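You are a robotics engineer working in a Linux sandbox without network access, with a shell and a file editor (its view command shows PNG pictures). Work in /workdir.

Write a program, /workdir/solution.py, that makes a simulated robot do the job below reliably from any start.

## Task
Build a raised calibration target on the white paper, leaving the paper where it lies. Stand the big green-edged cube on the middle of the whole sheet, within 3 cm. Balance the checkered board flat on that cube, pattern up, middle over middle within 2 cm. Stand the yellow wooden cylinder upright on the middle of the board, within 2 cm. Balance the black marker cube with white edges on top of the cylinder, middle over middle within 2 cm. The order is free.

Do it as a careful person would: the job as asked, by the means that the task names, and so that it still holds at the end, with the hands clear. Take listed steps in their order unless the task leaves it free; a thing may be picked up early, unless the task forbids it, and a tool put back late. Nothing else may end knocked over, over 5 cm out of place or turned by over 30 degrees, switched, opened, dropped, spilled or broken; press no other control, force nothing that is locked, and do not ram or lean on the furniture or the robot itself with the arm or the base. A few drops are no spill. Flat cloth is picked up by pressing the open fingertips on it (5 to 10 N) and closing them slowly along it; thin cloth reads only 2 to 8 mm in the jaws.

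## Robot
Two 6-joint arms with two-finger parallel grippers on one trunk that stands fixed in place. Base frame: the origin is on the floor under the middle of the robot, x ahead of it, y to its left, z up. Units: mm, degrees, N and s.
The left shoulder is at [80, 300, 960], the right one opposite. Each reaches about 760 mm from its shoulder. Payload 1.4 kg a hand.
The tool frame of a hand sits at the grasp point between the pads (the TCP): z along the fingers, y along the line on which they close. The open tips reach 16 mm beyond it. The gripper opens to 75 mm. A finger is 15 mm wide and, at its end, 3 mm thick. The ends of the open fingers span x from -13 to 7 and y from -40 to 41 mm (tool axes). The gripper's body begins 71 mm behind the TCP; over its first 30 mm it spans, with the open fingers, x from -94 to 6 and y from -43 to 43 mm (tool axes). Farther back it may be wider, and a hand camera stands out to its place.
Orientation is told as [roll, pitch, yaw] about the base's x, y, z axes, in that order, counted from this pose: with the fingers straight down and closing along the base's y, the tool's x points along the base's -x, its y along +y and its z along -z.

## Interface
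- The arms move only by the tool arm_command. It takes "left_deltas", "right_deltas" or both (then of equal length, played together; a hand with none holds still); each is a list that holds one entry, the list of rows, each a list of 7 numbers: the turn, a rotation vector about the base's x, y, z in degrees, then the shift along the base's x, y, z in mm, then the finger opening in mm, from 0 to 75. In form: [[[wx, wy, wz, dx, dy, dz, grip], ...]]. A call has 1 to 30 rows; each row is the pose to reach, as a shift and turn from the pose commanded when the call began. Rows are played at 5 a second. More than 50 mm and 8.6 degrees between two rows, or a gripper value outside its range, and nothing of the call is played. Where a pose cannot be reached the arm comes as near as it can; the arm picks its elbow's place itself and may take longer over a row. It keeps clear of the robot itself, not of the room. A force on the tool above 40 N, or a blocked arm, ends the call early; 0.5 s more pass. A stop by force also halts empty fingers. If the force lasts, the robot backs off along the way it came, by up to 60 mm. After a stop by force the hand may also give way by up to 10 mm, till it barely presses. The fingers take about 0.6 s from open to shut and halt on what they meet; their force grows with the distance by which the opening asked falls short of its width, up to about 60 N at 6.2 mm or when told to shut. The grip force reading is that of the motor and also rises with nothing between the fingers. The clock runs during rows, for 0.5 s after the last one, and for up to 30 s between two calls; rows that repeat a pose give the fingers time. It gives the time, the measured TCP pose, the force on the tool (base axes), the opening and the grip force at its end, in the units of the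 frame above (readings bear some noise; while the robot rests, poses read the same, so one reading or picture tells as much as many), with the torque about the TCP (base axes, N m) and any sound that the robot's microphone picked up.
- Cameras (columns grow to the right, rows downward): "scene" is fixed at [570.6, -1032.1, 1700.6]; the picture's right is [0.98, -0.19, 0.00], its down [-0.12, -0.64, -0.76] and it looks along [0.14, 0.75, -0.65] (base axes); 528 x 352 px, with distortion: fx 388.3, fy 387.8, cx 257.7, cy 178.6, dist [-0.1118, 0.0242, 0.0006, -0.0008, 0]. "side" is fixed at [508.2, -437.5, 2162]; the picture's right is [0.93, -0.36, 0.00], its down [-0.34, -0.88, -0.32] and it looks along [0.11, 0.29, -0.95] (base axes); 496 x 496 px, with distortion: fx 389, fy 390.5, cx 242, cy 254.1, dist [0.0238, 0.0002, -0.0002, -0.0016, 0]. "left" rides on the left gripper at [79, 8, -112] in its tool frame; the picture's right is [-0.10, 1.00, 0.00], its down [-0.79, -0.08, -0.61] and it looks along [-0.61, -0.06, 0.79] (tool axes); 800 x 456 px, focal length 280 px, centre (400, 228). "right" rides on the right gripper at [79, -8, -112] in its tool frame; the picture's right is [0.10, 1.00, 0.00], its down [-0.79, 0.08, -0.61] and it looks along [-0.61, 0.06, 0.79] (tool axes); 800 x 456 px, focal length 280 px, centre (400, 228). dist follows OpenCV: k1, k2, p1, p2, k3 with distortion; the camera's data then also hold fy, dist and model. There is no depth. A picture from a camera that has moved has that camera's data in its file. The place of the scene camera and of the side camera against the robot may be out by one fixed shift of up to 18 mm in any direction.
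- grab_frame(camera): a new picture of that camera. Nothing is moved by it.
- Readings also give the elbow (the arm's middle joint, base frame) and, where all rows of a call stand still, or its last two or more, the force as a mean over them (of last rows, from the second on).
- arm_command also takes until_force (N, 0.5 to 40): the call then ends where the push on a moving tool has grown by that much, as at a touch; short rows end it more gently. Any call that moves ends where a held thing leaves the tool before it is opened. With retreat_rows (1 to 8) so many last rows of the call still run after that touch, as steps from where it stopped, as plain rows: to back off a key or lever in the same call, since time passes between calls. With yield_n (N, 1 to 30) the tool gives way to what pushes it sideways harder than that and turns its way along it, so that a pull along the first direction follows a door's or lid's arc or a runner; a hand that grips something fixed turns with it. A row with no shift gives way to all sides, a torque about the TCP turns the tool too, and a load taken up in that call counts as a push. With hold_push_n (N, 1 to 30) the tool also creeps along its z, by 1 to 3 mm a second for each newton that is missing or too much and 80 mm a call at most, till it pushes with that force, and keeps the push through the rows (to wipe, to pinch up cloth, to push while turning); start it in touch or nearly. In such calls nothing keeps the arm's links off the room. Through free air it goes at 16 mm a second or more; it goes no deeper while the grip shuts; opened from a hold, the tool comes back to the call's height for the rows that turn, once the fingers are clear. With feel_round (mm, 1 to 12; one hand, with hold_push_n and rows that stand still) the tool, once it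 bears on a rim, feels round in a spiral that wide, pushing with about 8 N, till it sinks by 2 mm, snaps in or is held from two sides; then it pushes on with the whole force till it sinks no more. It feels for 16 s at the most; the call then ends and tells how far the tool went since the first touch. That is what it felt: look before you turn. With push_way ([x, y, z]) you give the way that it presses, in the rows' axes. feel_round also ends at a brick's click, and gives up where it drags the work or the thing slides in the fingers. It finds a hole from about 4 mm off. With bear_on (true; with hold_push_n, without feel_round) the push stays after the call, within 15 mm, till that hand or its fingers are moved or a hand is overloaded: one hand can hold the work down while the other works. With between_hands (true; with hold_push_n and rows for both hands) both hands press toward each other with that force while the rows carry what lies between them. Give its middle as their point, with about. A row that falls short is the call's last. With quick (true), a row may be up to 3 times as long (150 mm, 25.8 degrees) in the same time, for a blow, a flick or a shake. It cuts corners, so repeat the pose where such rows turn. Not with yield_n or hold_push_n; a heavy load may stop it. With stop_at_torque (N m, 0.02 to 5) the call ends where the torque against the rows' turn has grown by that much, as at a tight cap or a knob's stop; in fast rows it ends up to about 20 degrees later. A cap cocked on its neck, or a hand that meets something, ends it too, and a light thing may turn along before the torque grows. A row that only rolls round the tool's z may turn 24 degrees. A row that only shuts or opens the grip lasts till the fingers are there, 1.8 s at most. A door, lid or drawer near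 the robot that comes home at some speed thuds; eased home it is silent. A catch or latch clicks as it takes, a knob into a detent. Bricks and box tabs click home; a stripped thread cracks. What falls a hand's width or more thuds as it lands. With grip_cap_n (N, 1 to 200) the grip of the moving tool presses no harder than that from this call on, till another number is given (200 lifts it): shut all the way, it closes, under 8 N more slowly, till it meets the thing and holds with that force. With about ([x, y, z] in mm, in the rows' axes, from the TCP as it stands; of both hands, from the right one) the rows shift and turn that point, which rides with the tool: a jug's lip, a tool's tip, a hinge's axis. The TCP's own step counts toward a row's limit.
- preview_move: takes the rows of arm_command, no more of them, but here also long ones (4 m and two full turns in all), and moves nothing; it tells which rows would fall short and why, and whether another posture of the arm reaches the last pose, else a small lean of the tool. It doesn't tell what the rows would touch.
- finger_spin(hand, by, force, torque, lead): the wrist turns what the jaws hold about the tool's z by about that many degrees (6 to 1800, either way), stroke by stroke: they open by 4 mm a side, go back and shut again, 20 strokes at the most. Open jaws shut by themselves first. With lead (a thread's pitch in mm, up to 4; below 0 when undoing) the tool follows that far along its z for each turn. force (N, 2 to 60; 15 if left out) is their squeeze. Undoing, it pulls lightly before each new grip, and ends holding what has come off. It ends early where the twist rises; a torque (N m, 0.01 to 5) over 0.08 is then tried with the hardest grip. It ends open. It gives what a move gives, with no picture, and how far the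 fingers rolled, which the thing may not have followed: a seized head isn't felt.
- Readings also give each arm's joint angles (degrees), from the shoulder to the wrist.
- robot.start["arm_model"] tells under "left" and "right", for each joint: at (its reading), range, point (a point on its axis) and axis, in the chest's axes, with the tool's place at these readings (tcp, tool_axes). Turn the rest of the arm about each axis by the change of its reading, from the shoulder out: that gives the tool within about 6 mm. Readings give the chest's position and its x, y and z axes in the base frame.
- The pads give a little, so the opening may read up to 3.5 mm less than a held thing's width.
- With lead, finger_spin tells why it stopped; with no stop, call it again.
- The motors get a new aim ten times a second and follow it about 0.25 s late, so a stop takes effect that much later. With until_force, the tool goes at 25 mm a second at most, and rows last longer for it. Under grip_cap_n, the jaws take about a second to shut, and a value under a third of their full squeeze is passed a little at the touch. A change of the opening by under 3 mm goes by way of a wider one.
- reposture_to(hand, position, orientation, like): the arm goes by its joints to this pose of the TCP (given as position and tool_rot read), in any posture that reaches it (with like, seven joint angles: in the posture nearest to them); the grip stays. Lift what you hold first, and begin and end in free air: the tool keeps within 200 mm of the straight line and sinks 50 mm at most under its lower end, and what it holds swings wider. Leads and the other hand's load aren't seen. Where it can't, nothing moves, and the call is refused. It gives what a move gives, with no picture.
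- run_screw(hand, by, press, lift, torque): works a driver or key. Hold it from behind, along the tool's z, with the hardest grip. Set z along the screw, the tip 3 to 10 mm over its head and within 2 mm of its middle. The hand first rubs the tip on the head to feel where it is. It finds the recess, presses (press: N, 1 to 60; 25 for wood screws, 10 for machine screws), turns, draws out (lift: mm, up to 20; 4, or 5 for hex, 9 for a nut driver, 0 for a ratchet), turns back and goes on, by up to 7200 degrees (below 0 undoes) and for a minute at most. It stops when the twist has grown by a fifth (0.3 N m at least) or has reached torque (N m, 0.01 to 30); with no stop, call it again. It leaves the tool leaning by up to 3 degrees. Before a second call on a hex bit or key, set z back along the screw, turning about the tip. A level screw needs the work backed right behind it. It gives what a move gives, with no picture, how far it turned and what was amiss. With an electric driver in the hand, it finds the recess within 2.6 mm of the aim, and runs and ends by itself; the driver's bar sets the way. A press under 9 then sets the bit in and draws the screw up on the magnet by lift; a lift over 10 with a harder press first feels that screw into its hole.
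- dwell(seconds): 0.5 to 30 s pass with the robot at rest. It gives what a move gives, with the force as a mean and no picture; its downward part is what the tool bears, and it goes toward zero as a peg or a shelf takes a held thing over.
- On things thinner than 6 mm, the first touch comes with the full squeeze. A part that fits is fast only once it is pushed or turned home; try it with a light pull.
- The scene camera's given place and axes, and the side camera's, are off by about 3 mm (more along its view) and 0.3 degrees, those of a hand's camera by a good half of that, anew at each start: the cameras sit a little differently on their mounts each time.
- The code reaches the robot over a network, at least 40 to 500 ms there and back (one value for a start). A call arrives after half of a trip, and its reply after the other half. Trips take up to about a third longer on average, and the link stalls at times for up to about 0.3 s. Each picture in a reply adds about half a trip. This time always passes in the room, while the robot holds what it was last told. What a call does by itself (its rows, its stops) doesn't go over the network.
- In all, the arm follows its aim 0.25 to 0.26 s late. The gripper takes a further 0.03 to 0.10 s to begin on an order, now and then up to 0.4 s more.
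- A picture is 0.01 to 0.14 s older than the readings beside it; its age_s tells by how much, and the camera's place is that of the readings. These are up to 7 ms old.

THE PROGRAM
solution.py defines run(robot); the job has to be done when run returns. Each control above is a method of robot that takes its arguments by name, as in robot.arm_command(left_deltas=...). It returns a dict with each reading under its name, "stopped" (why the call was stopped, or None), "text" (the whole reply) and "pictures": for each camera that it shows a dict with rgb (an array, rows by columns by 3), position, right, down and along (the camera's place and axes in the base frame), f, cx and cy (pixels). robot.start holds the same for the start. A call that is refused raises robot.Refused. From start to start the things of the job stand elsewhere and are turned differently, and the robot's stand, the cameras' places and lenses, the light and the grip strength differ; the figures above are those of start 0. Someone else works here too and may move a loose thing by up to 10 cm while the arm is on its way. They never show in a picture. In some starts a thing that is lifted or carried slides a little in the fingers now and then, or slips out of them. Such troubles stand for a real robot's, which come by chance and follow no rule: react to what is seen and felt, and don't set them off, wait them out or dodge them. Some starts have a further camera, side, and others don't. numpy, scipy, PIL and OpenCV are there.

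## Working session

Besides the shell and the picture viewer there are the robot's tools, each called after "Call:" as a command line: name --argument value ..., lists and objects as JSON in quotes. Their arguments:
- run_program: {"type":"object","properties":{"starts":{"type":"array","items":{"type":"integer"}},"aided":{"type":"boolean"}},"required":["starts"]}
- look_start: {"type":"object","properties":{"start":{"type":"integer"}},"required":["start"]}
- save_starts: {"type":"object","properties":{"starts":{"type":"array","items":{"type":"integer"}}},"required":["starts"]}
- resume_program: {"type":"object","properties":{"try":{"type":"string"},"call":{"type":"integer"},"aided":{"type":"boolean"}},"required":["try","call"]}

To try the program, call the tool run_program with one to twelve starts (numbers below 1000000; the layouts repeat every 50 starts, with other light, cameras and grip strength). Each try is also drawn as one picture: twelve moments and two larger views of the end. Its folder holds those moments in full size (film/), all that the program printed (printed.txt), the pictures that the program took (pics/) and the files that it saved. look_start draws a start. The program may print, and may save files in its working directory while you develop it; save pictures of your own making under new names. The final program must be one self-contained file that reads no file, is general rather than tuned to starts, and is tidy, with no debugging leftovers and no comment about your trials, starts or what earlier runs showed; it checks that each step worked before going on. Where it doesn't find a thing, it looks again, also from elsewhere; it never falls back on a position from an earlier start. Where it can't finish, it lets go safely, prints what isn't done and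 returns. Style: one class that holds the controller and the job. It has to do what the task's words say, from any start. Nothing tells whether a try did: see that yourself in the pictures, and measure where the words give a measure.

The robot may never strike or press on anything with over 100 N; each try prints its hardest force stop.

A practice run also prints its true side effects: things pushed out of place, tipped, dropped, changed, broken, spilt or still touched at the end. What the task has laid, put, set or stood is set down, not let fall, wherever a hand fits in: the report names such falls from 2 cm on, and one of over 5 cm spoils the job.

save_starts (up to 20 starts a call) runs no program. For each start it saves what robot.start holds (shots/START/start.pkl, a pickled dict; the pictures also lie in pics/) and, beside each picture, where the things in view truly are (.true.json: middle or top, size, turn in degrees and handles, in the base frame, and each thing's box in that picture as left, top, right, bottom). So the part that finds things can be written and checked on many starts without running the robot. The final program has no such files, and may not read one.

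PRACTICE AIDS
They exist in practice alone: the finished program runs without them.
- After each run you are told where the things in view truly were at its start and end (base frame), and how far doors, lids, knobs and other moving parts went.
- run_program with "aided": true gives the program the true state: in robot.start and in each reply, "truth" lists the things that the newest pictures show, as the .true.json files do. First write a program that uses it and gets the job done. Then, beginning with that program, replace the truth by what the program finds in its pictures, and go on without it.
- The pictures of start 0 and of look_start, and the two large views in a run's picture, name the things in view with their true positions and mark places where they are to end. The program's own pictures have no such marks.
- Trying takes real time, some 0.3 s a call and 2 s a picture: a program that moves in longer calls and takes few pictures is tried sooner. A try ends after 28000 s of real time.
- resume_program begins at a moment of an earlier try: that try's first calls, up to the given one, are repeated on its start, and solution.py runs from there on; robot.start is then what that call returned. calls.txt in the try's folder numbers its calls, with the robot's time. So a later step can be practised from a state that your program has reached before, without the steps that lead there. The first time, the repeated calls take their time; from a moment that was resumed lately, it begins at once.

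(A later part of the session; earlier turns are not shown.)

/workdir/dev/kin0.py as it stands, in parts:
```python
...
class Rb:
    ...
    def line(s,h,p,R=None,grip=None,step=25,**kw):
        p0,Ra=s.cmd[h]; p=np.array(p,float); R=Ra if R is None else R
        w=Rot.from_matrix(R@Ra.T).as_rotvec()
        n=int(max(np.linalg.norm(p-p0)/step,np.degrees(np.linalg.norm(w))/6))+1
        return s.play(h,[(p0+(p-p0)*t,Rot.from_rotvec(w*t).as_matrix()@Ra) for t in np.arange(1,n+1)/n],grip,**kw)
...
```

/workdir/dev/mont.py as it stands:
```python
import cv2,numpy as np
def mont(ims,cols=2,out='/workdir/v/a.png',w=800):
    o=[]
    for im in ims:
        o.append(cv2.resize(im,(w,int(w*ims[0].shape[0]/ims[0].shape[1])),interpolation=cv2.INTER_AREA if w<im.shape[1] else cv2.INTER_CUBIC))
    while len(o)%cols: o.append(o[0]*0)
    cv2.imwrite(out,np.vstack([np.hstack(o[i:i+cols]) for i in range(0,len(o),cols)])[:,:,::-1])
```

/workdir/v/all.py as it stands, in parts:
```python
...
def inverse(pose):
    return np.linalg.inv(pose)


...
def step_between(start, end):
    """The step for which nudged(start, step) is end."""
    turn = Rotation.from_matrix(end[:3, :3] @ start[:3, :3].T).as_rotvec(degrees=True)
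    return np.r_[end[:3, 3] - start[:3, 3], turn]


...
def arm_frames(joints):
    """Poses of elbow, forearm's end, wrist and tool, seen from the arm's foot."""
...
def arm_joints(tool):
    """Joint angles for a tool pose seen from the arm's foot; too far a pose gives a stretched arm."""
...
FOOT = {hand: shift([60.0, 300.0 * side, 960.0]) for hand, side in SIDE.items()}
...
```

View /workdir/v/a.png

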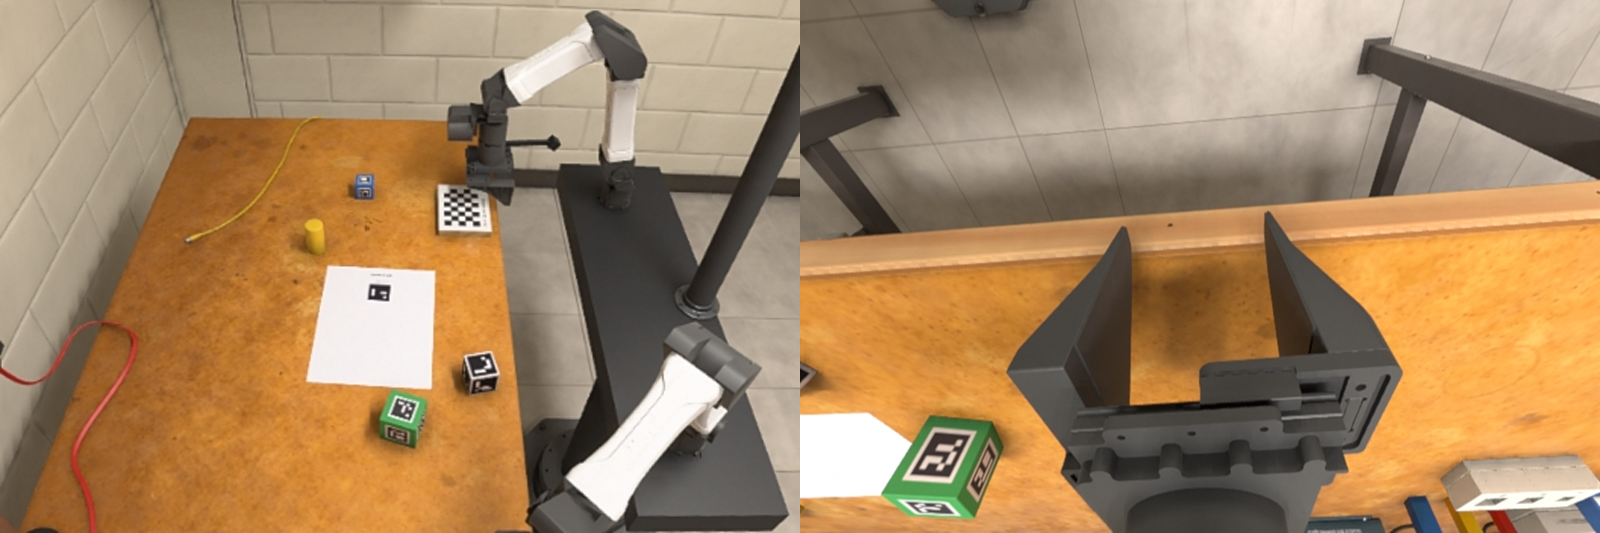

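```bash
cd /workdir/dev; cat > a6.py <<'EOF'
exec(open('load.py').read())
np.set_printoptions(precision=2)
im=np.full((8*150,6*250,3),255,'u1')
for si,st in enumerate((0,1)):
    D=pickle.load(open(f'../runs/008_start{st}/lag.pkl','rb'))
    ik=lambda d,k:arm_joints(inverse(FOOT[d['hand']])@d[k])
    bigs=[i for i,d in enumerate(D) if d['tag']=='big']
    print('wait creep',np.abs([ik(D[i],'read')-ik(D[i-1],'read') for i,d in enumerate(D) if d['tag']=='wait']).max(0))
    for bi,b0 in enumerate(bigs):
        S=[d for d in D[b0:b0+51]]
        c=np.array([ik(d,'cmd') for d in S]); m=np.array([ik(d,'read') for d in S]); j=np.array([d['j'] for d in S])
        print(st,bi,'ik-j',(m-j).mean(0),(m-j).std(0),'q',c[0].round())
        for k in range(6):
            o=np.array([k*250+125,(si*4+bi)*150+75]); want=c[1:,k]-m[:-1,k]
            for v in (-.5,0,.5): cv2.line(im,(o[0]-115,int(o[1]-v*75)),(o[0]+115,int(o[1]-v*75)),(200,200,200))
            for v in (-1,0,1): cv2.line(im,(int(o[0]+v*55),o[1]-70),(int(o[0]+v*55),o[1]+70),(200,200,200))
            for x,y in zip(np.clip(want,-2,2),np.clip(c[1:,k]-m[1:,k],-1,1)): cv2.circle(im,(int(o[0]+x*55),int(o[1]-y*75)),2,(200,0,0),-1)
cv2.imwrite('/workdir/v/a.png',im)
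EOF
python a6.py
```

```text
wait creep [0.11 0.1  0.21 0.17 0.12 0.08]
0 0 ik-j [ 0.02 -0.08  0.12 -0.03 -0.01 -0.02] [0.04 0.04 0.06 0.05 0.05 0.04] q [ -7.  10.  93.  43. -10. -15.]
0 1 ik-j [ 0.   -0.1   0.23 -0.14 -0.    0.  ] [0.03 0.05 0.09 0.08 0.06 0.03] q [-23.  35.  71.  14.  -2.  -1.]
0 2 ik-j [-0.02 -0.09  0.12 -0.05  0.01  0.02] [0.03 0.05 0.07 0.06 0.05 0.04] q [ 7. 10. 93. 43. 10. 15.]
0 3 ik-j [ 0.   -0.09  0.19 -0.11 -0.    0.  ] [0.03 0.04 0.09 0.07 0.05 0.03] q [23. 35. 71. 14.  2.  1.]
wait creep [0.05 0.08 0.15 0.17 0.13 0.06]
1 0 ik-j [ 0.02 -0.09  0.13 -0.06 -0.02 -0.02] [0.04 0.04 0.06 0.05 0.06 0.05] q [ -7.  10.  93.  43. -10. -15.]
1 1 ik-j [ 0.   -0.09  0.21 -0.12 -0.    0.  ] [0.03 0.05 0.09 0.07 0.06 0.03] q [-23.  35.  71.  14.  -2.  -1.]
1 2 ik-j [-0.01 -0.08  0.12 -0.03  0.01  0.02] [0.03 0.06 0.07 0.07 0.04 0.04] q [ 7. 10. 93. 43. 10. 15.]
1 3 ik-j [-0.01 -0.08  0.2  -0.1   0.01  0.01] [0.03 0.05 0.09 0.07 0.06 0.03] q [23. 35. 71. 14.  2.  1.]
```

View /workdir/v/a.png

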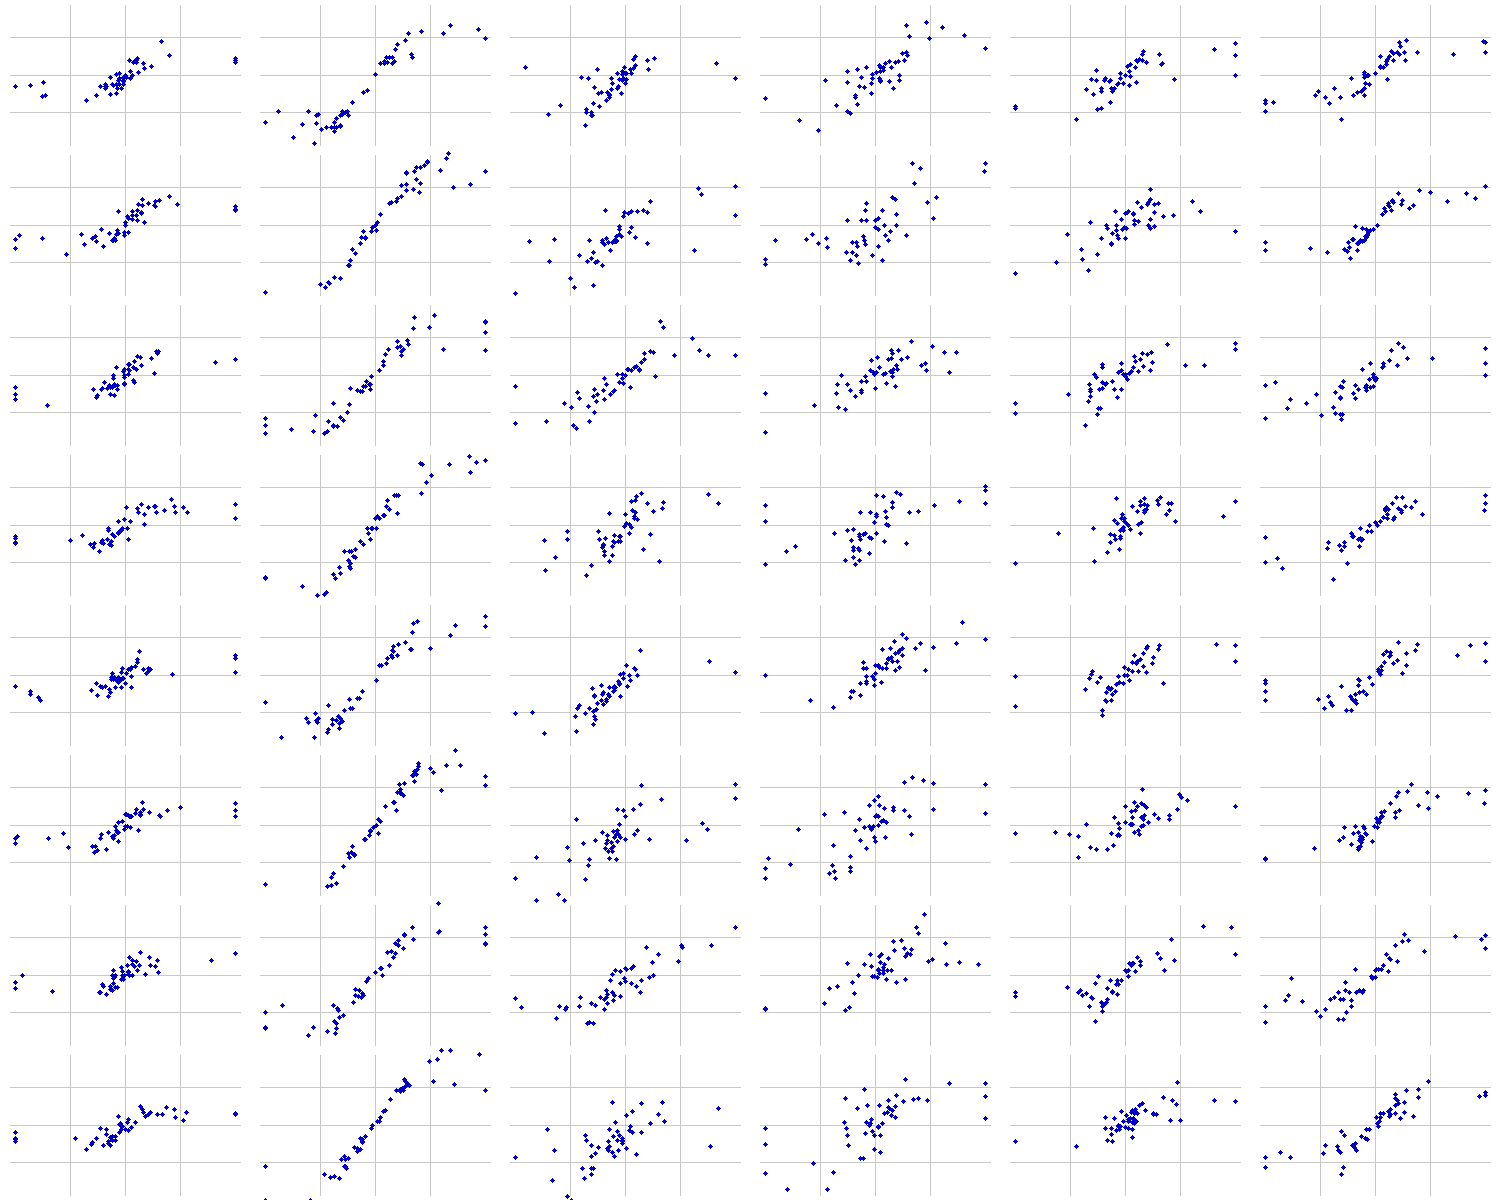

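```bash
cd /workdir/dev; cat > a7.py <<'EOF'
exec(open('load.py').read())
from scipy.optimize import least_squares
np.set_printoptions(precision=2)
for si,st in enumerate((0,1)):
    D=pickle.load(open(f'../runs/008_start{st}/lag.pkl','rb'))
    ik=lambda d,k:arm_joints(inverse(FOOT[d['hand']])@d[k])
    bigs=[i for i,d in enumerate(D) if d['tag']=='big']
    for bi,b0 in enumerate(bigs):
        S=[d for d in D[b0:b0+51] if d['tag']!='wait']
        c=np.array([ik(d,'cmd') for d in S]); m=np.array([ik(d,'read') for d in S])
        pred=lambda x:np.clip(m[:-1],c[1:]+x[6:]-x[:6],c[1:]+x[6:]+x[:6])
        r=least_squares(lambda x:(pred(x)-m[1:]).ravel(),np.r_[[.2]*6,[0]*6]); e=m[1:]-pred(r.x)
        ce=np.array([step_between(a,b) for a,b in zip(arm_frames(pred(r.x))[-1],arm_frames(m[1:])[-1])])
        print(st,bi,'lag',r.x[:6],'bias',r.x[6:],'res',e.std(0),'cart',ce.std(0))
        if bi==1 and si==0:
            print(np.corrcoef(e.T))
            for i in range(24): print(S[i+1]['tag'],c[i+1]-c[i],'moved',m[i+1]-m[i],'lag',c[i+1]-m[i+1])
EOF
python a7.py
```

```text
0 0 lag [0.18 0.57 0.21 0.3  0.19 0.32] bias [-0.    0.09  0.11  0.01  0.03 -0.  ] res [0.09 0.1  0.16 0.22 0.14 0.11] cart [0.68 0.7  1.01 0.14 0.22 0.14]
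0 1 lag [0.21 0.74 0.31 0.32 0.23 0.32] bias [-0.01  0.07  0.16 -0.03  0.06 -0.04] res [0.09 0.1  0.21 0.26 0.17 0.08] cart [0.58 0.89 1.32 0.13 0.21 0.14]
[[ 1.   -0.14 -0.02  0.1  -0.41 -0.22]
 [-0.14  1.   -0.48  0.51  0.2   0.07]
 [-0.02 -0.48  1.   -0.7   0.14 -0.  ]
 [ 0.1   0.51 -0.7   1.   -0.14 -0.01]
 [-0.41  0.2   0.14 -0.14  1.    0.19]
 [-0.22  0.07 -0.   -0.01  0.19  1.  ]]
2.0 [-1.25  0.67 -4.92  6.2  -1.4  -1.46] moved [-1.31  0.47 -4.26  4.8  -0.73 -0.87] lag [-0.18  0.72 -0.92  0.83 -0.5  -0.31]
0.5 [ 0.43 -0.02 -0.89  0.31  0.43 -0.22] moved [ 0.19  0.24 -1.59  1.05 -0.03 -0.23] lag [ 0.06  0.47 -0.22  0.09 -0.05 -0.3 ]
0.2 [-0.06  0.1  -0.18  0.09  0.04 -0.13] moved [-0.02  0.1  -0.19  0.19  0.02  0.  ] lag [ 0.03  0.46 -0.21 -0.01 -0.03 -0.44]
2.0 [-2.52 -0.67  0.05  0.02  0.57  2.11] moved [-2.3  -0.12  0.06 -0.04  0.55  1.24] lag [-0.2  -0.09 -0.22  0.06 -0.01  0.43]
0.5 [ 0.07  0.13 -0.39  0.33  0.89 -0.15] moved [-0.06  0.01 -0.17  0.25  0.75  0.03] lag [-0.07  0.03 -0.44  0.14  0.13  0.25]
0.2 [-0.12 -0.03 -0.1  -0.14  0.03 -0.06] moved [-0.01  0.01 -0.05  0.03  0.01  0.01] lag [-0.18 -0.01 -0.49 -0.03  0.15  0.18]
2.0 [ 3.91 -0.05  2.58 -0.14 -0.77  2.85] moved [ 3.53  0.02  1.95 -0.36 -0.66  2.52] lag [ 0.2  -0.09  0.13  0.19  0.04  0.51]
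0.5 [-0.32 -0.4  -0.18 -0.06 -0.7  -0.02] moved [-0.3   0.05  0.09 -0.05 -0.05  0.16] lag [ 0.18 -0.54 -0.15  0.19 -0.61  0.33]
0.2 [-0.33  0.28 -0.02 -0.13 -0.18 -0.08] moved [-0.02 -0.02  0.04 -0.03 -0.46 -0.04] lag [-0.13 -0.24 -0.21  0.09 -0.33  0.29]
2.0 [-0.39 -2.09 -0.62 -2.32 -0.71  1.03] moved [-0.3  -1.42 -0.42 -1.7  -0.91  1.  ] lag [-0.22 -0.9  -0.41 -0.53 -0.13  0.32]
0.5 [ 0.57  0.01  0.24 -0.67  0.32 -0.02] moved [ 0.31 -0.12  0.06 -0.95  0.19  0.11] lag [ 0.04 -0.78 -0.23 -0.24  0.    0.19]
0.2 [ 0.1   0.32 -0.46  0.05 -0.22  0.12] moved [ 0.01  0.08 -0.2   0.02 -0.1  -0.01] lag [ 0.13 -0.54 -0.48 -0.21 -0.12  0.32]
2.0 [-2.65 -0.46  1.87  0.16  0.66 -2.78] moved [-2.21 -0.2   0.98  0.36  0.27 -2.22] lag [-0.31 -0.8   0.41 -0.41  0.28 -0.23]
0.5 [-0.28  0.44 -0.   -0.84  0.42  0.21] moved [-0.4   0.02  0.24 -1.06  0.59  0.04] lag [-0.19 -0.38  0.17 -0.19  0.11 -0.06]
0.2 [ 0.17 -0.07  0.17 -0.21  0.11 -0.1 ] moved [ 0.08  0.03  0.14 -0.17 -0.08  0.01] lag [-0.09 -0.47  0.2  -0.24  0.31 -0.17]
2.0 [ 2.15  2.57 -0.61 -0.9   0.23  1.99] moved [ 1.86  1.38 -0.18 -1.02  0.37  1.47] lag [ 0.2   0.71 -0.24 -0.12  0.17  0.35]
0.5 [ 0.36 -0.61  0.23  0.37  1.06 -0.84] moved [ 0.31 -0.04 -0.18  0.46  0.92 -0.14] lag [ 0.24  0.14  0.17 -0.21  0.31 -0.35]
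0.2 [-0.11  0.27 -0.27 -0.24  0.1   0.2 ] moved [-0.05  0.05 -0.08  0.03  0.14  0.02] lag [ 0.19  0.36 -0.03 -0.48  0.27 -0.17]
2.0 [-1.26  0.97  1.29  2.47 -0.27  1.18] moved [-0.67  0.38  1.6   1.27 -0.15  0.59] lag [-0.4   0.95 -0.34  0.72  0.15  0.43]
0.5 [-0.45 -0.09 -0.05  0.57  0.29 -0.38] moved [-0.59  0.25 -0.15  0.91  0.45  0.06] lag [-0.26  0.61 -0.24  0.37 -0.01 -0.01]
0.2 [ 0.14  0.15 -0.02 -0.05 -0.04 -0.34] moved [-0.01 -0.    0.07 -0.05  0.   -0.32] lag [-0.11  0.76 -0.34  0.37 -0.06 -0.02]
2.0 [ 0.93  0.05 -1.04  0.02 -3.01 -2.04] moved [ 0.44  0.37 -0.89  0.39 -2.42 -1.72] lag [ 0.38  0.44 -0.49 -0.   -0.64 -0.34]
0.5 [-0.24  0.99 -0.8   0.28  0.47  0.19] moved [ 0.07  0.93 -1.1   0.37 -0.34 -0.09] lag [ 0.07  0.5  -0.19 -0.09  0.18 -0.06]
0.2 [ 0.24 -0.2  -0.46  0.15 -0.24 -0.07] moved [ 0.14 -0.   -0.44  0.35 -0.13 -0.02] lag [ 0.17  0.31 -0.2  -0.29  0.07 -0.1 ]
0 2 lag [0.19 0.61 0.36 0.22 0.21 0.28] bias [-0.    0.06  0.02  0.08 -0.01  0.04] res [0.1  0.12 0.17 0.16 0.16 0.14] cart [0.6  0.64 1.26 0.14 0.22 0.15]
0 3 lag [0.2  0.78 0.21 0.22 0.21 0.28] bias [ 0.    0.05  0.1  -0.02  0.02  0.05] res [0.09 0.1  0.2  0.2  0.15 0.12] cart [0.61 0.79 1.35 0.13 0.2  0.14]
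1 0 lag [0.12 0.58 0.31 0.25 0.2  0.26] bias [ 0.05  0.05  0.18 -0.09 -0.01  0.01] res [0.09 0.11 0.13 0.15 0.13 0.11] cart [0.62 0.61 0.86 0.09 0.19 0.14]
1 1 lag [0.19 0.73 0.35 0.35 0.18 0.26] bias [ 0.02  0.01  0.22  0.05  0.03 -0.06] res [0.09 0.11 0.25 0.24 0.15 0.11] cart [0.72 0.76 1.6  0.13 0.21 0.16]
1 2 lag [0.14 0.59 0.3  0.26 0.32 0.38] bias [-0.01  0.01  0.14 -0.03 -0.03 -0.03] res [0.09 0.12 0.17 0.2  0.13 0.14] cart [0.84 0.54 1.12 0.12 0.25 0.14]
1 3 lag [0.17 0.84 0.22 0.29 0.16 0.33] bias [ 0.02  0.05  0.24 -0.04 -0.07  0.01] res [0.08 0.13 0.22 0.26 0.13 0.12] cart [0.56 0.73 1.36 0.15 0.23 0.11]
```

```bash
cd /workdir/dev; ls -la; wc -l p*.py devwrap.py; cat mk.sh; cat p1_geometry.py
```

```text
total 220
drwxr-xr-x 2 agent agent  4096 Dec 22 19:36 .
drwxr-xr-x 8 agent agent  4096 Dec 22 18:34 ..
-rw-r--r-- 1 agent agent  1312 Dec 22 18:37 a1.py
-rw-r--r-- 1 agent agent  1288 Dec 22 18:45 a2.py
-rw-r--r-- 1 agent agent  1912 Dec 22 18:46 a3.py
-rw-r--r-- 1 agent agent   955 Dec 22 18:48 a4.py
-rw-r--r-- 1 agent agent  1630 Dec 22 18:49 a5.py
-rw-r--r-- 1 agent agent  1184 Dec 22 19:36 a6.py
-rw-r--r-- 1 agent agent  1013 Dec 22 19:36 a7.py
-rw-r--r-- 1 agent agent  3274 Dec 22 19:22 devwrap.py
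-rw-r--r-- 1 agent agent  1160 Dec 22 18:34 e1.py
-rw-r--r-- 1 agent agent  1168 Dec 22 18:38 e2.py
-rw-r--r-- 1 agent agent  1645 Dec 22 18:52 e3.py
-rw-r--r-- 1 agent agent  1141 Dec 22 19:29 e4.py
-rw-r--r-- 1 agent agent 41595 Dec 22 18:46 err.pkl
-rw-r--r-- 1 agent agent  3523 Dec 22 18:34 kin0.py
-rw-r--r-- 1 agent agent  1514 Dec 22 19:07 load.py
-rw-r--r-- 1 agent agent   175 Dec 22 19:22 mk.sh
-rw-r--r-- 1 agent agent   382 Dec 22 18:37 mont.py
-rw-r--r-- 1 agent agent 13570 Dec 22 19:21 p1_geometry.py
-rw-r--r-- 1 agent agent 14091 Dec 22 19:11 p2_vision.py
-rw-r--r-- 1 agent agent 10588 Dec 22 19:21 p3_sense.py
-rw-r--r-- 1 agent agent 15113 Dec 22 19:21 p4_plan.py
-rw-r--r-- 1 agent agent  3827 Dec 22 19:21 p5_move.py
-rw-r--r-- 1 agent agent 10460 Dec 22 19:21 p6_job.py
-rw-r--r-- 1 agent agent   726 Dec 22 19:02 t1.py
-rw-r--r-- 1 agent agent   972 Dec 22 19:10 t2.py
-rw-r--r-- 1 agent agent   626 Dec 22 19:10 t3.py
-rw-r--r-- 1 agent agent  1056 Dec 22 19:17 t4.py
-rw-r--r-- 1 agent agent  1527 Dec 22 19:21 t5.py
-rw-r--r-- 1 agent agent  5353 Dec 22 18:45 vis0.py
  310 p1_geometry.py
  273 p2_vision.py
  208 p3_sense.py
  246 p4_plan.py
   68 p5_move.py
  217 p6_job.py
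   51 devwrap.py
 1373 total
cd /workdir/dev; cat p[0-9]_*.py > ../solution.py; [ "$1" = final ] || cat devwrap.py >> ../solution.py; python -c "import ast;ast.parse(open('/workdir/solution.py').read())"
"""Builds a raised calibration target on the paper: green cube, board, cylinder, marker cube.

The hand cameras fit edge models of the things. One Kalman filter joins these fits into the
things' places and into each arm's calibration. Grips and routes are chosen by searching a
kinematic and collision model. The board is too wide for the jaws, so it is first drawn over the
bench's front edge and then taken by its rim.

Units are mm and degrees. A pose is a 4 x 4 matrix in the base frame; most functions also take
stacks of poses.
"""
from itertools import product

import cv2
import numpy as np
from scipy.spatial.transform import Rotation

# ---------------------------------------------------------------- the things

BENCH_Z = 860.0
NEAREST_EDGE = 280.0
LAYERS = ("green", "board", "cylinder", "marker")
SIZE = {
    "paper": np.array([279.4, 215.9, 0.5]),
    "board": np.array([150.0, 110.0, 18.0]),
    "green": np.array([60.0, 60.0, 60.0]),
    "marker": np.array([50.0, 50.0, 50.0]),
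    "cylinder": np.array([36.0, 36.0, 70.0]),
    "blue": np.array([40.0, 40.0, 40.0]),
}
LABEL = {"paper": "paper", "board": "checkered board", "green": "green cube",
         "marker": "marker cube", "cylinder": "cylinder", "blue": "blue cube"}
SUPPORT = dict(zip(LAYERS, ("paper",) + LAYERS))
ALLOWED_OFFSET = {"green": 30.0, "board": 20.0, "cylinder": 20.0, "marker": 20.0}
WANTED_OFFSET = {"green": 23.0, "board": 11.0, "cylinder": 11.0, "marker": 11.0}

# Where a hand's camera looks first (y counts toward the hand's own side), and where it searches.
SURVEY_POINTS = [(480, 280), (620, 250), (580, 60), (470, 80)]
SEARCH_POINTS = [(x, y) for y in (0, -200, 200, -400, 400) for x in (420, 570, 720)]

# ---------------------------------------------------------------- the robot

SIDE = {"left": 1, "right": -1}
OTHER = {"left": "right", "right": "left"}
OPEN = 75.0
SHOULDER, UPPER_ARM, FOREARM, WRIST_LINK, FOREARM_BEND = 20.0, 264.0, 252.2, 73.9, 13.77
TCP_TO_WRIST = np.array([-43.6, 0.0, -166.6])
JOINT_LOW = np.array([-110.0, -80.0, 20.0, -88.0, -88.0, -118.0])
JOINT_HIGH = np.array([110.0, 118.0, 172.0, 88.0, 88.0, 118.0])
JOINT_LAG = np.array([0.17, 0.40, 0.33, 0.33, 0.27, 0.25])
PLATFORM_MIDDLE, PLATFORM_HALF = np.array([20.0, 0.0, 835.0]), np.array([150.0, 425.0, 27.0])
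FINGERS_DOWN = np.diag([-1.0, 1.0, -1.0, 1.0])

# Spheres (x, y, z, radius) in the tool frame; a finger's y counts from its inner face.
FINGER_SPHERES = np.array(
    [(x, 2.5, z, 2.5) for x in (-10.5, -3, 4.5) for z in (13.5, 0)]
    + [(x, 4, -15, 4) for x in (-15, -6, 3)] + [(x, 7, -32, 7) for x in (-30, -15, 0)]
    + [(x, 10, -48, 10) for x in (-52, -28, -3)] + [(x, 13, -62, 13) for x in (-78, -54, -30, -6)])
BODY_SPHERES = np.array(
    [(x, y, -86, 17) for x in (-79, -44, -9) for y in (-33, 0, 33)]
    + [(-44, 0, z, 32) for z in (-115, -142, -167)] + [(x, 0, -120, 7) for x in (5, 30, 55)])
CAMERA_SPHERE = {hand: (85, 8 * side, -120, 18) for hand, side in SIDE.items()}
HAND_OUTLINE = np.array([(0, 0, -15), (-45, 0, -85), (-45, 0, -160), (55, 0, -120)])
FOREARM_SPHERES = np.array([(0, 0, z, 40) for z in (-252, -190, -126, -63, 0)])
WRIST_SPHERES = np.array([(0, 0, 35, 35), (45, 0, 0, 35)])
PARKED = {hand: np.array([40.0 * side, -10.0, 105.0, 50.0, 0.0, 0.0]) for hand, side in SIDE.items()}

# How far an arm may be from its readings: joint zeros, base pose, camera mount, joint play.
ARM_SPREAD = np.array([0.6, 0.6, 0.7, 3.0, 2.0, 3.0,
                       9.0, 3.0, 3.0, 0.4, 0.4, 0.1,
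                       1.7, 1.7, 1.7, 0.2, 0.2, 0.2,
                       0.1, 0.1, 0.1, 0.15, 0.15, 0.15])
ZEROS, BASE, MOUNT, PLAY = (slice(i, i + 6) for i in (0, 6, 12, 18))

# The filter's state: the errors of both arms, then a small step of each thing's pose.
SLOT = {"left": slice(0, 24), "right": slice(24, 48),
        **{name: slice(48 + 6 * i, 54 + 6 * i) for i, name in enumerate(SIZE)}}
ANYWHERE, ANYWHERE_FLAT = [60, 60, 60, 30, 30, 30], [60, 60, 0.4, 0.25, 0.25, 30]


# ---------------------------------------------------------------- poses and kinematics

def about(axis, degrees):
    """Turn about the axis "x", "y" or "z"."""
    angle = np.radians(np.asarray(degrees, float))
    i, j = {"x": (1, 2), "y": (2, 0), "z": (0, 1)}[axis]
    pose = np.tile(np.eye(4), angle.shape + (1, 1))
    pose[..., i, i] = pose[..., j, j] = np.cos(angle)
    pose[..., j, i], pose[..., i, j] = np.sin(angle), -np.sin(angle)
    return pose


def shift(vector):
    vector = np.asarray(vector, float)
    pose = np.tile(np.eye(4), vector.shape[:-1] + (1, 1))
    pose[..., :3, 3] = vector
    return pose


def rise(height):
    return shift(np.multiply.outer(height, [0.0, 0.0, 1.0]))


def inverse(pose):
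    return np.linalg.inv(pose)


def carry_points(pose, points):
    return points @ np.swapaxes(pose[..., :3, :3], -1, -2) + pose[..., None, :3, 3]


def nudged(pose, step):
    """The pose shifted by step[:3] and turned about its own origin by the vector step[3:]."""
    result = pose.copy()
    result[:3, 3] += step[:3]
    result[:3, :3] = cv2.Rodrigues(np.radians(step[3:]))[0] @ pose[:3, :3]
    return result


def step_between(start, end):
    """The step for which nudged(start, step) is end."""
    turn = Rotation.from_matrix(end[:3, :3] @ start[:3, :3].T).as_rotvec(degrees=True)
    return np.r_[end[:3, 3] - start[:3, 3], turn]


def distance(a, b):
    return float(np.linalg.norm(a[:3, 3] - b[:3, 3]))


def bearing(vector):
    return np.degrees(np.arctan2(vector[..., 1], vector[..., 0]))


def tilt(pose):
    return float(np.degrees(np.arccos(np.clip(pose[2, 2], -1, 1))))


def pointing(heading, pitch, roll=0.0):
    """Tool orientation: pitch 0 is straight down, 90 is level along the heading."""
    return about("z", heading) @ about("y", -np.asarray(pitch)) @ about("z", roll) @ FINGERS_DOWN


def arm_frames(joints):
    """Poses of elbow, forearm's end, wrist and tool, seen from the arm's foot."""
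    swing, shoulder, elbow, pitch, yaw, roll = np.moveaxis(joints, -1, 0)
    upper = about("z", swing) @ shift([SHOULDER, 0, 0]) @ about("y", shoulder) @ rise(UPPER_ARM)
    fore = upper @ about("y", elbow - FOREARM_BEND) @ rise(FOREARM)
    wrist = fore @ about("y", pitch + FOREARM_BEND - 180) @ rise(-WRIST_LINK)
    tool = wrist @ about("x", yaw) @ about("z", roll) @ FINGERS_DOWN @ shift(-TCP_TO_WRIST)
    return upper, fore, wrist, tool


def arm_joints(tool):
    """Joint angles for a tool pose seen from the arm's foot; too far a pose gives a stretched arm."""
    wrist = (tool @ shift(TCP_TO_WRIST))[..., :3, 3]
    swing = bearing(wrist)
    local = about("z", -swing) @ tool @ FINGERS_DOWN
    yaw = -np.arcsin(np.clip(local[..., 1, 2], -1, 1))
    lean = np.arctan2(local[..., 0, 2], local[..., 2, 2])
    roll = np.arctan2(local[..., 1, 0], local[..., 1, 1])
    out = np.hypot(wrist[..., 0], wrist[..., 1]) - SHOULDER + WRIST_LINK * np.sin(lean)
    up = wrist[..., 2] + WRIST_LINK * np.cos(lean)
    fold = (out ** 2 + up ** 2 - UPPER_ARM ** 2 - FOREARM ** 2) / (2 * UPPER_ARM * FOREARM)
    fold = np.arccos(np.clip(fold, -1, 1))
    shoulder = np.arctan2(out, up) - np.arctan2(FOREARM * np.sin(fold),
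                                                UPPER_ARM + FOREARM * np.cos(fold))
    elbow = fold + np.radians(FOREARM_BEND)
    angles = np.degrees([shoulder, elbow, lean + np.pi - shoulder - elbow, yaw, roll])
    return np.stack([swing, *angles], axis=-1)


def within_limits(joints):
    return np.clip(joints, JOINT_LOW + 1, JOINT_HIGH - 1)


def joint_path(*stops):
    """Joint angles in small steps through the stops."""
    legs = [np.linspace(a, b, int(np.abs(b - a).max() / 1.5) + 2)[1:] for a, b in zip(stops, stops[1:])]
    return np.vstack([stops[0], *legs])


def joint_margin(joints):
    return np.minimum(joints - JOINT_LOW, JOINT_HIGH - joints).min(axis=-1)


def straight_line(start, end, spacing):
    step = step_between(start, end)
    count = int(max(np.linalg.norm(step[:3]) / spacing, np.linalg.norm(step[3:]) / 4)) + 1
    return np.array([nudged(start, step * t) for t in np.linspace(0, 1, count + 1)])


FOOT = {hand: shift([60.0, 300.0 * side, 960.0]) for hand, side in SIDE.items()}


# ---------------------------------------------------------------- shapes

CUBE_TURNS = np.array([face @ about("z", spin) for spin in (0, 90, 180, 270) for face in (
    np.eye(4), about("x", 90), about("x", -90), about("y", 90), about("y", -90), about("x", 180))])


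def corners(name):
    if name != "cylinder":
        return np.array(list(product((-0.5, 0.5), repeat=3))) * SIZE[name]
    angles = np.radians(np.arange(0, 360, 10))
    return np.array([(np.cos(a), np.sin(a), end) for a in angles for end in (-1, 1)]) * SIZE[name] / 2


def skin(name):
    """Points spread over a thing's surface."""
    axes = [np.linspace(-size / 2, size / 2, int(size / 28) + 2) for size in SIZE[name]]
    points = np.array(list(product(*axes)))
    if name == "cylinder":
        points[:, :2] *= SIZE[name][0] / 2 / np.maximum(np.hypot(*points.T[:2]), 1)[:, None]
    return points


def box_distance(points, half):
    outside = np.abs(points) - half
    return np.linalg.norm(np.maximum(outside, 0), axis=-1) + np.minimum(outside.max(axis=-1), 0)


def thing_distance(name, pose, points):
    local = (points - pose[:3, 3]) @ pose[:3, :3]
    if name == "cylinder":
        local = np.stack([np.hypot(local[..., 0], local[..., 1]), local[..., 2]], axis=-1)
        return box_distance(local, SIZE[name][1:] / 2)
    return box_distance(local, SIZE[name] / 2)


def likest(name, pose, model):
    """Of the poses in which the thing looks just the same, the one turned most like model."""
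    if name == "cylinder":
        axis = pose[:3, 2] * (1 if pose[:3, 2] @ model[:3, 2] >= 0 else -1)
        turn = Rotation.align_vectors([axis], [model[:3, 2]])[0].as_rotvec(degrees=True)
        return nudged(model, np.r_[pose[:3, 3] - model[:3, 3], turn])
    turns = {"board": np.eye(4)[None], "paper": about("z", [0, 180])}.get(name, CUBE_TURNS)
    options = pose @ turns
    return options[np.argmax((options[:, :3, :3] * model[:3, :3]).sum(axis=(1, 2)))]


def standing(name, place, yaw, level):
    return shift([place[0], place[1], level + SIZE[name][2] / 2]) @ about("z", yaw)


def top_of(name, pose):
    return float(carry_points(pose, corners(name))[:, 2].max())


def bottom_of(name, pose):
    return float(carry_points(pose, corners(name))[:, 2].min())



# ---------------------------------------------------------------- grips

def block_grips(*seats):
    """Tool poses in an upright thing's frame with the jaws closing level, and what each costs.

    A seat is the TCP's height over the middle and how far it stays short of it.
    """
    choices = list(product(seats, range(-40, 96, 4)))
    return (np.array([rise(height) @ pointing(0, pitch) @ rise(-short) for (height, short), pitch in choices]),
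            np.array([0.004 * height + 0.02 * short + 0.001 * abs(pitch - 30)
                      for (height, short), pitch in choices]))


def rim_grips():
    """Tool poses in the board's frame with the jaws round its rim, and what each costs."""
    half = SIZE["board"] / 2 - [RIM_DEPTH, RIM_DEPTH, 9]
    grips, costs = [], []
    for x, y, heading, roll in product(np.linspace(-1, 1, 7), np.linspace(-1, 1, 5), range(0, 360, 15), (-90, 90)):
        grip = shift(half * [x, y, 0]) @ pointing(heading, 90, roll)
        middle = inverse(grip)[:3, 3]
        parts = np.vstack([BODY_SPHERES, CAMERA_SPHERE["left"]])
        room = box_distance(carry_points(grip, parts[:, :3]), SIZE["board"] / 2) - parts[:, 3]
        pad = box_distance(carry_points(grip, PAD_CORNERS), SIZE["board"] / 2 + [0, 0, 50])
        if max(abs(x), abs(y)) == 1 and room.min() > 12 and pad.max() < -3 and middle[2] > 0:
            grips.append(grip)
            costs.append(0.002 * np.linalg.norm(middle) + 0.003 * abs(middle[0]))
    return np.array(grips), np.array(costs)


RIM_DEPTH = 16.0
PAD_CORNERS = np.array(list(product((-9, 6), [0], (0, 14))))
GRIPS = {"green": block_grips((3, 0), (13, 0)), "marker": block_grips((3, 0), (10, 0)),
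         "cylinder": block_grips((8, 0), (20, 0), (12, 8)), "board": rim_grips()}
GRIP_WIDTH = {"green": 60.0, "board": 18.0, "cylinder": 36.0, "marker": 50.0}
APPROACH_WIDTH = {"green": OPEN, "board": 52.0, "cylinder": OPEN, "marker": OPEN}
BACK_OFF, LIFT = 60.0, 30.0
FOOTHOLD = 16.0  # So far behind the bench's edge the overhanging board's middle stays.
HOOK_HEIGHT, HOOK_GAP, HOOK_LIFT = 5.0, 12.0, 50.0
FINGERTIP = np.array([7.0, 0.0, 16.0])
SIGHT = np.array([-0.30, 0.0, 0.95])  # Along this the hand camera sees past the fingers.
FAST, CARRYING, SLOW, CREEPING = 40.0, 26.0, 12.0, 5.0  # mm a row


def alike_frames(name, pose):
    """The frames in which a resting cube or cylinder may be gripped with the jaws closing level."""
    pose = likest(name, pose, np.eye(4))
    if name != "cylinder":
        return pose @ about("z", range(0, 360, 90))
    if tilt(pose) < 45:
        return pose @ about("z", range(0, 360, 8))
    return shift(pose[:3, 3]) @ np.array([about("z", bearing(pose[:3, 2]) + end) @ about("y", 90) @ about("z", spin)
                                          for end in (0, 180) for spin in (0, 180)])


def hook_pose(side, pitch, aside, gap):
    """Tool pose with the fingertips behind a side of the board, given by a frame at its foot."""
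    behind = (SIZE["board"][2] - HOOK_HEIGHT) * np.tan(np.radians(pitch)) + gap
    return side @ shift([behind, aside, HOOK_HEIGHT]) @ pointing(0, pitch) @ shift(-FINGERTIP)
```

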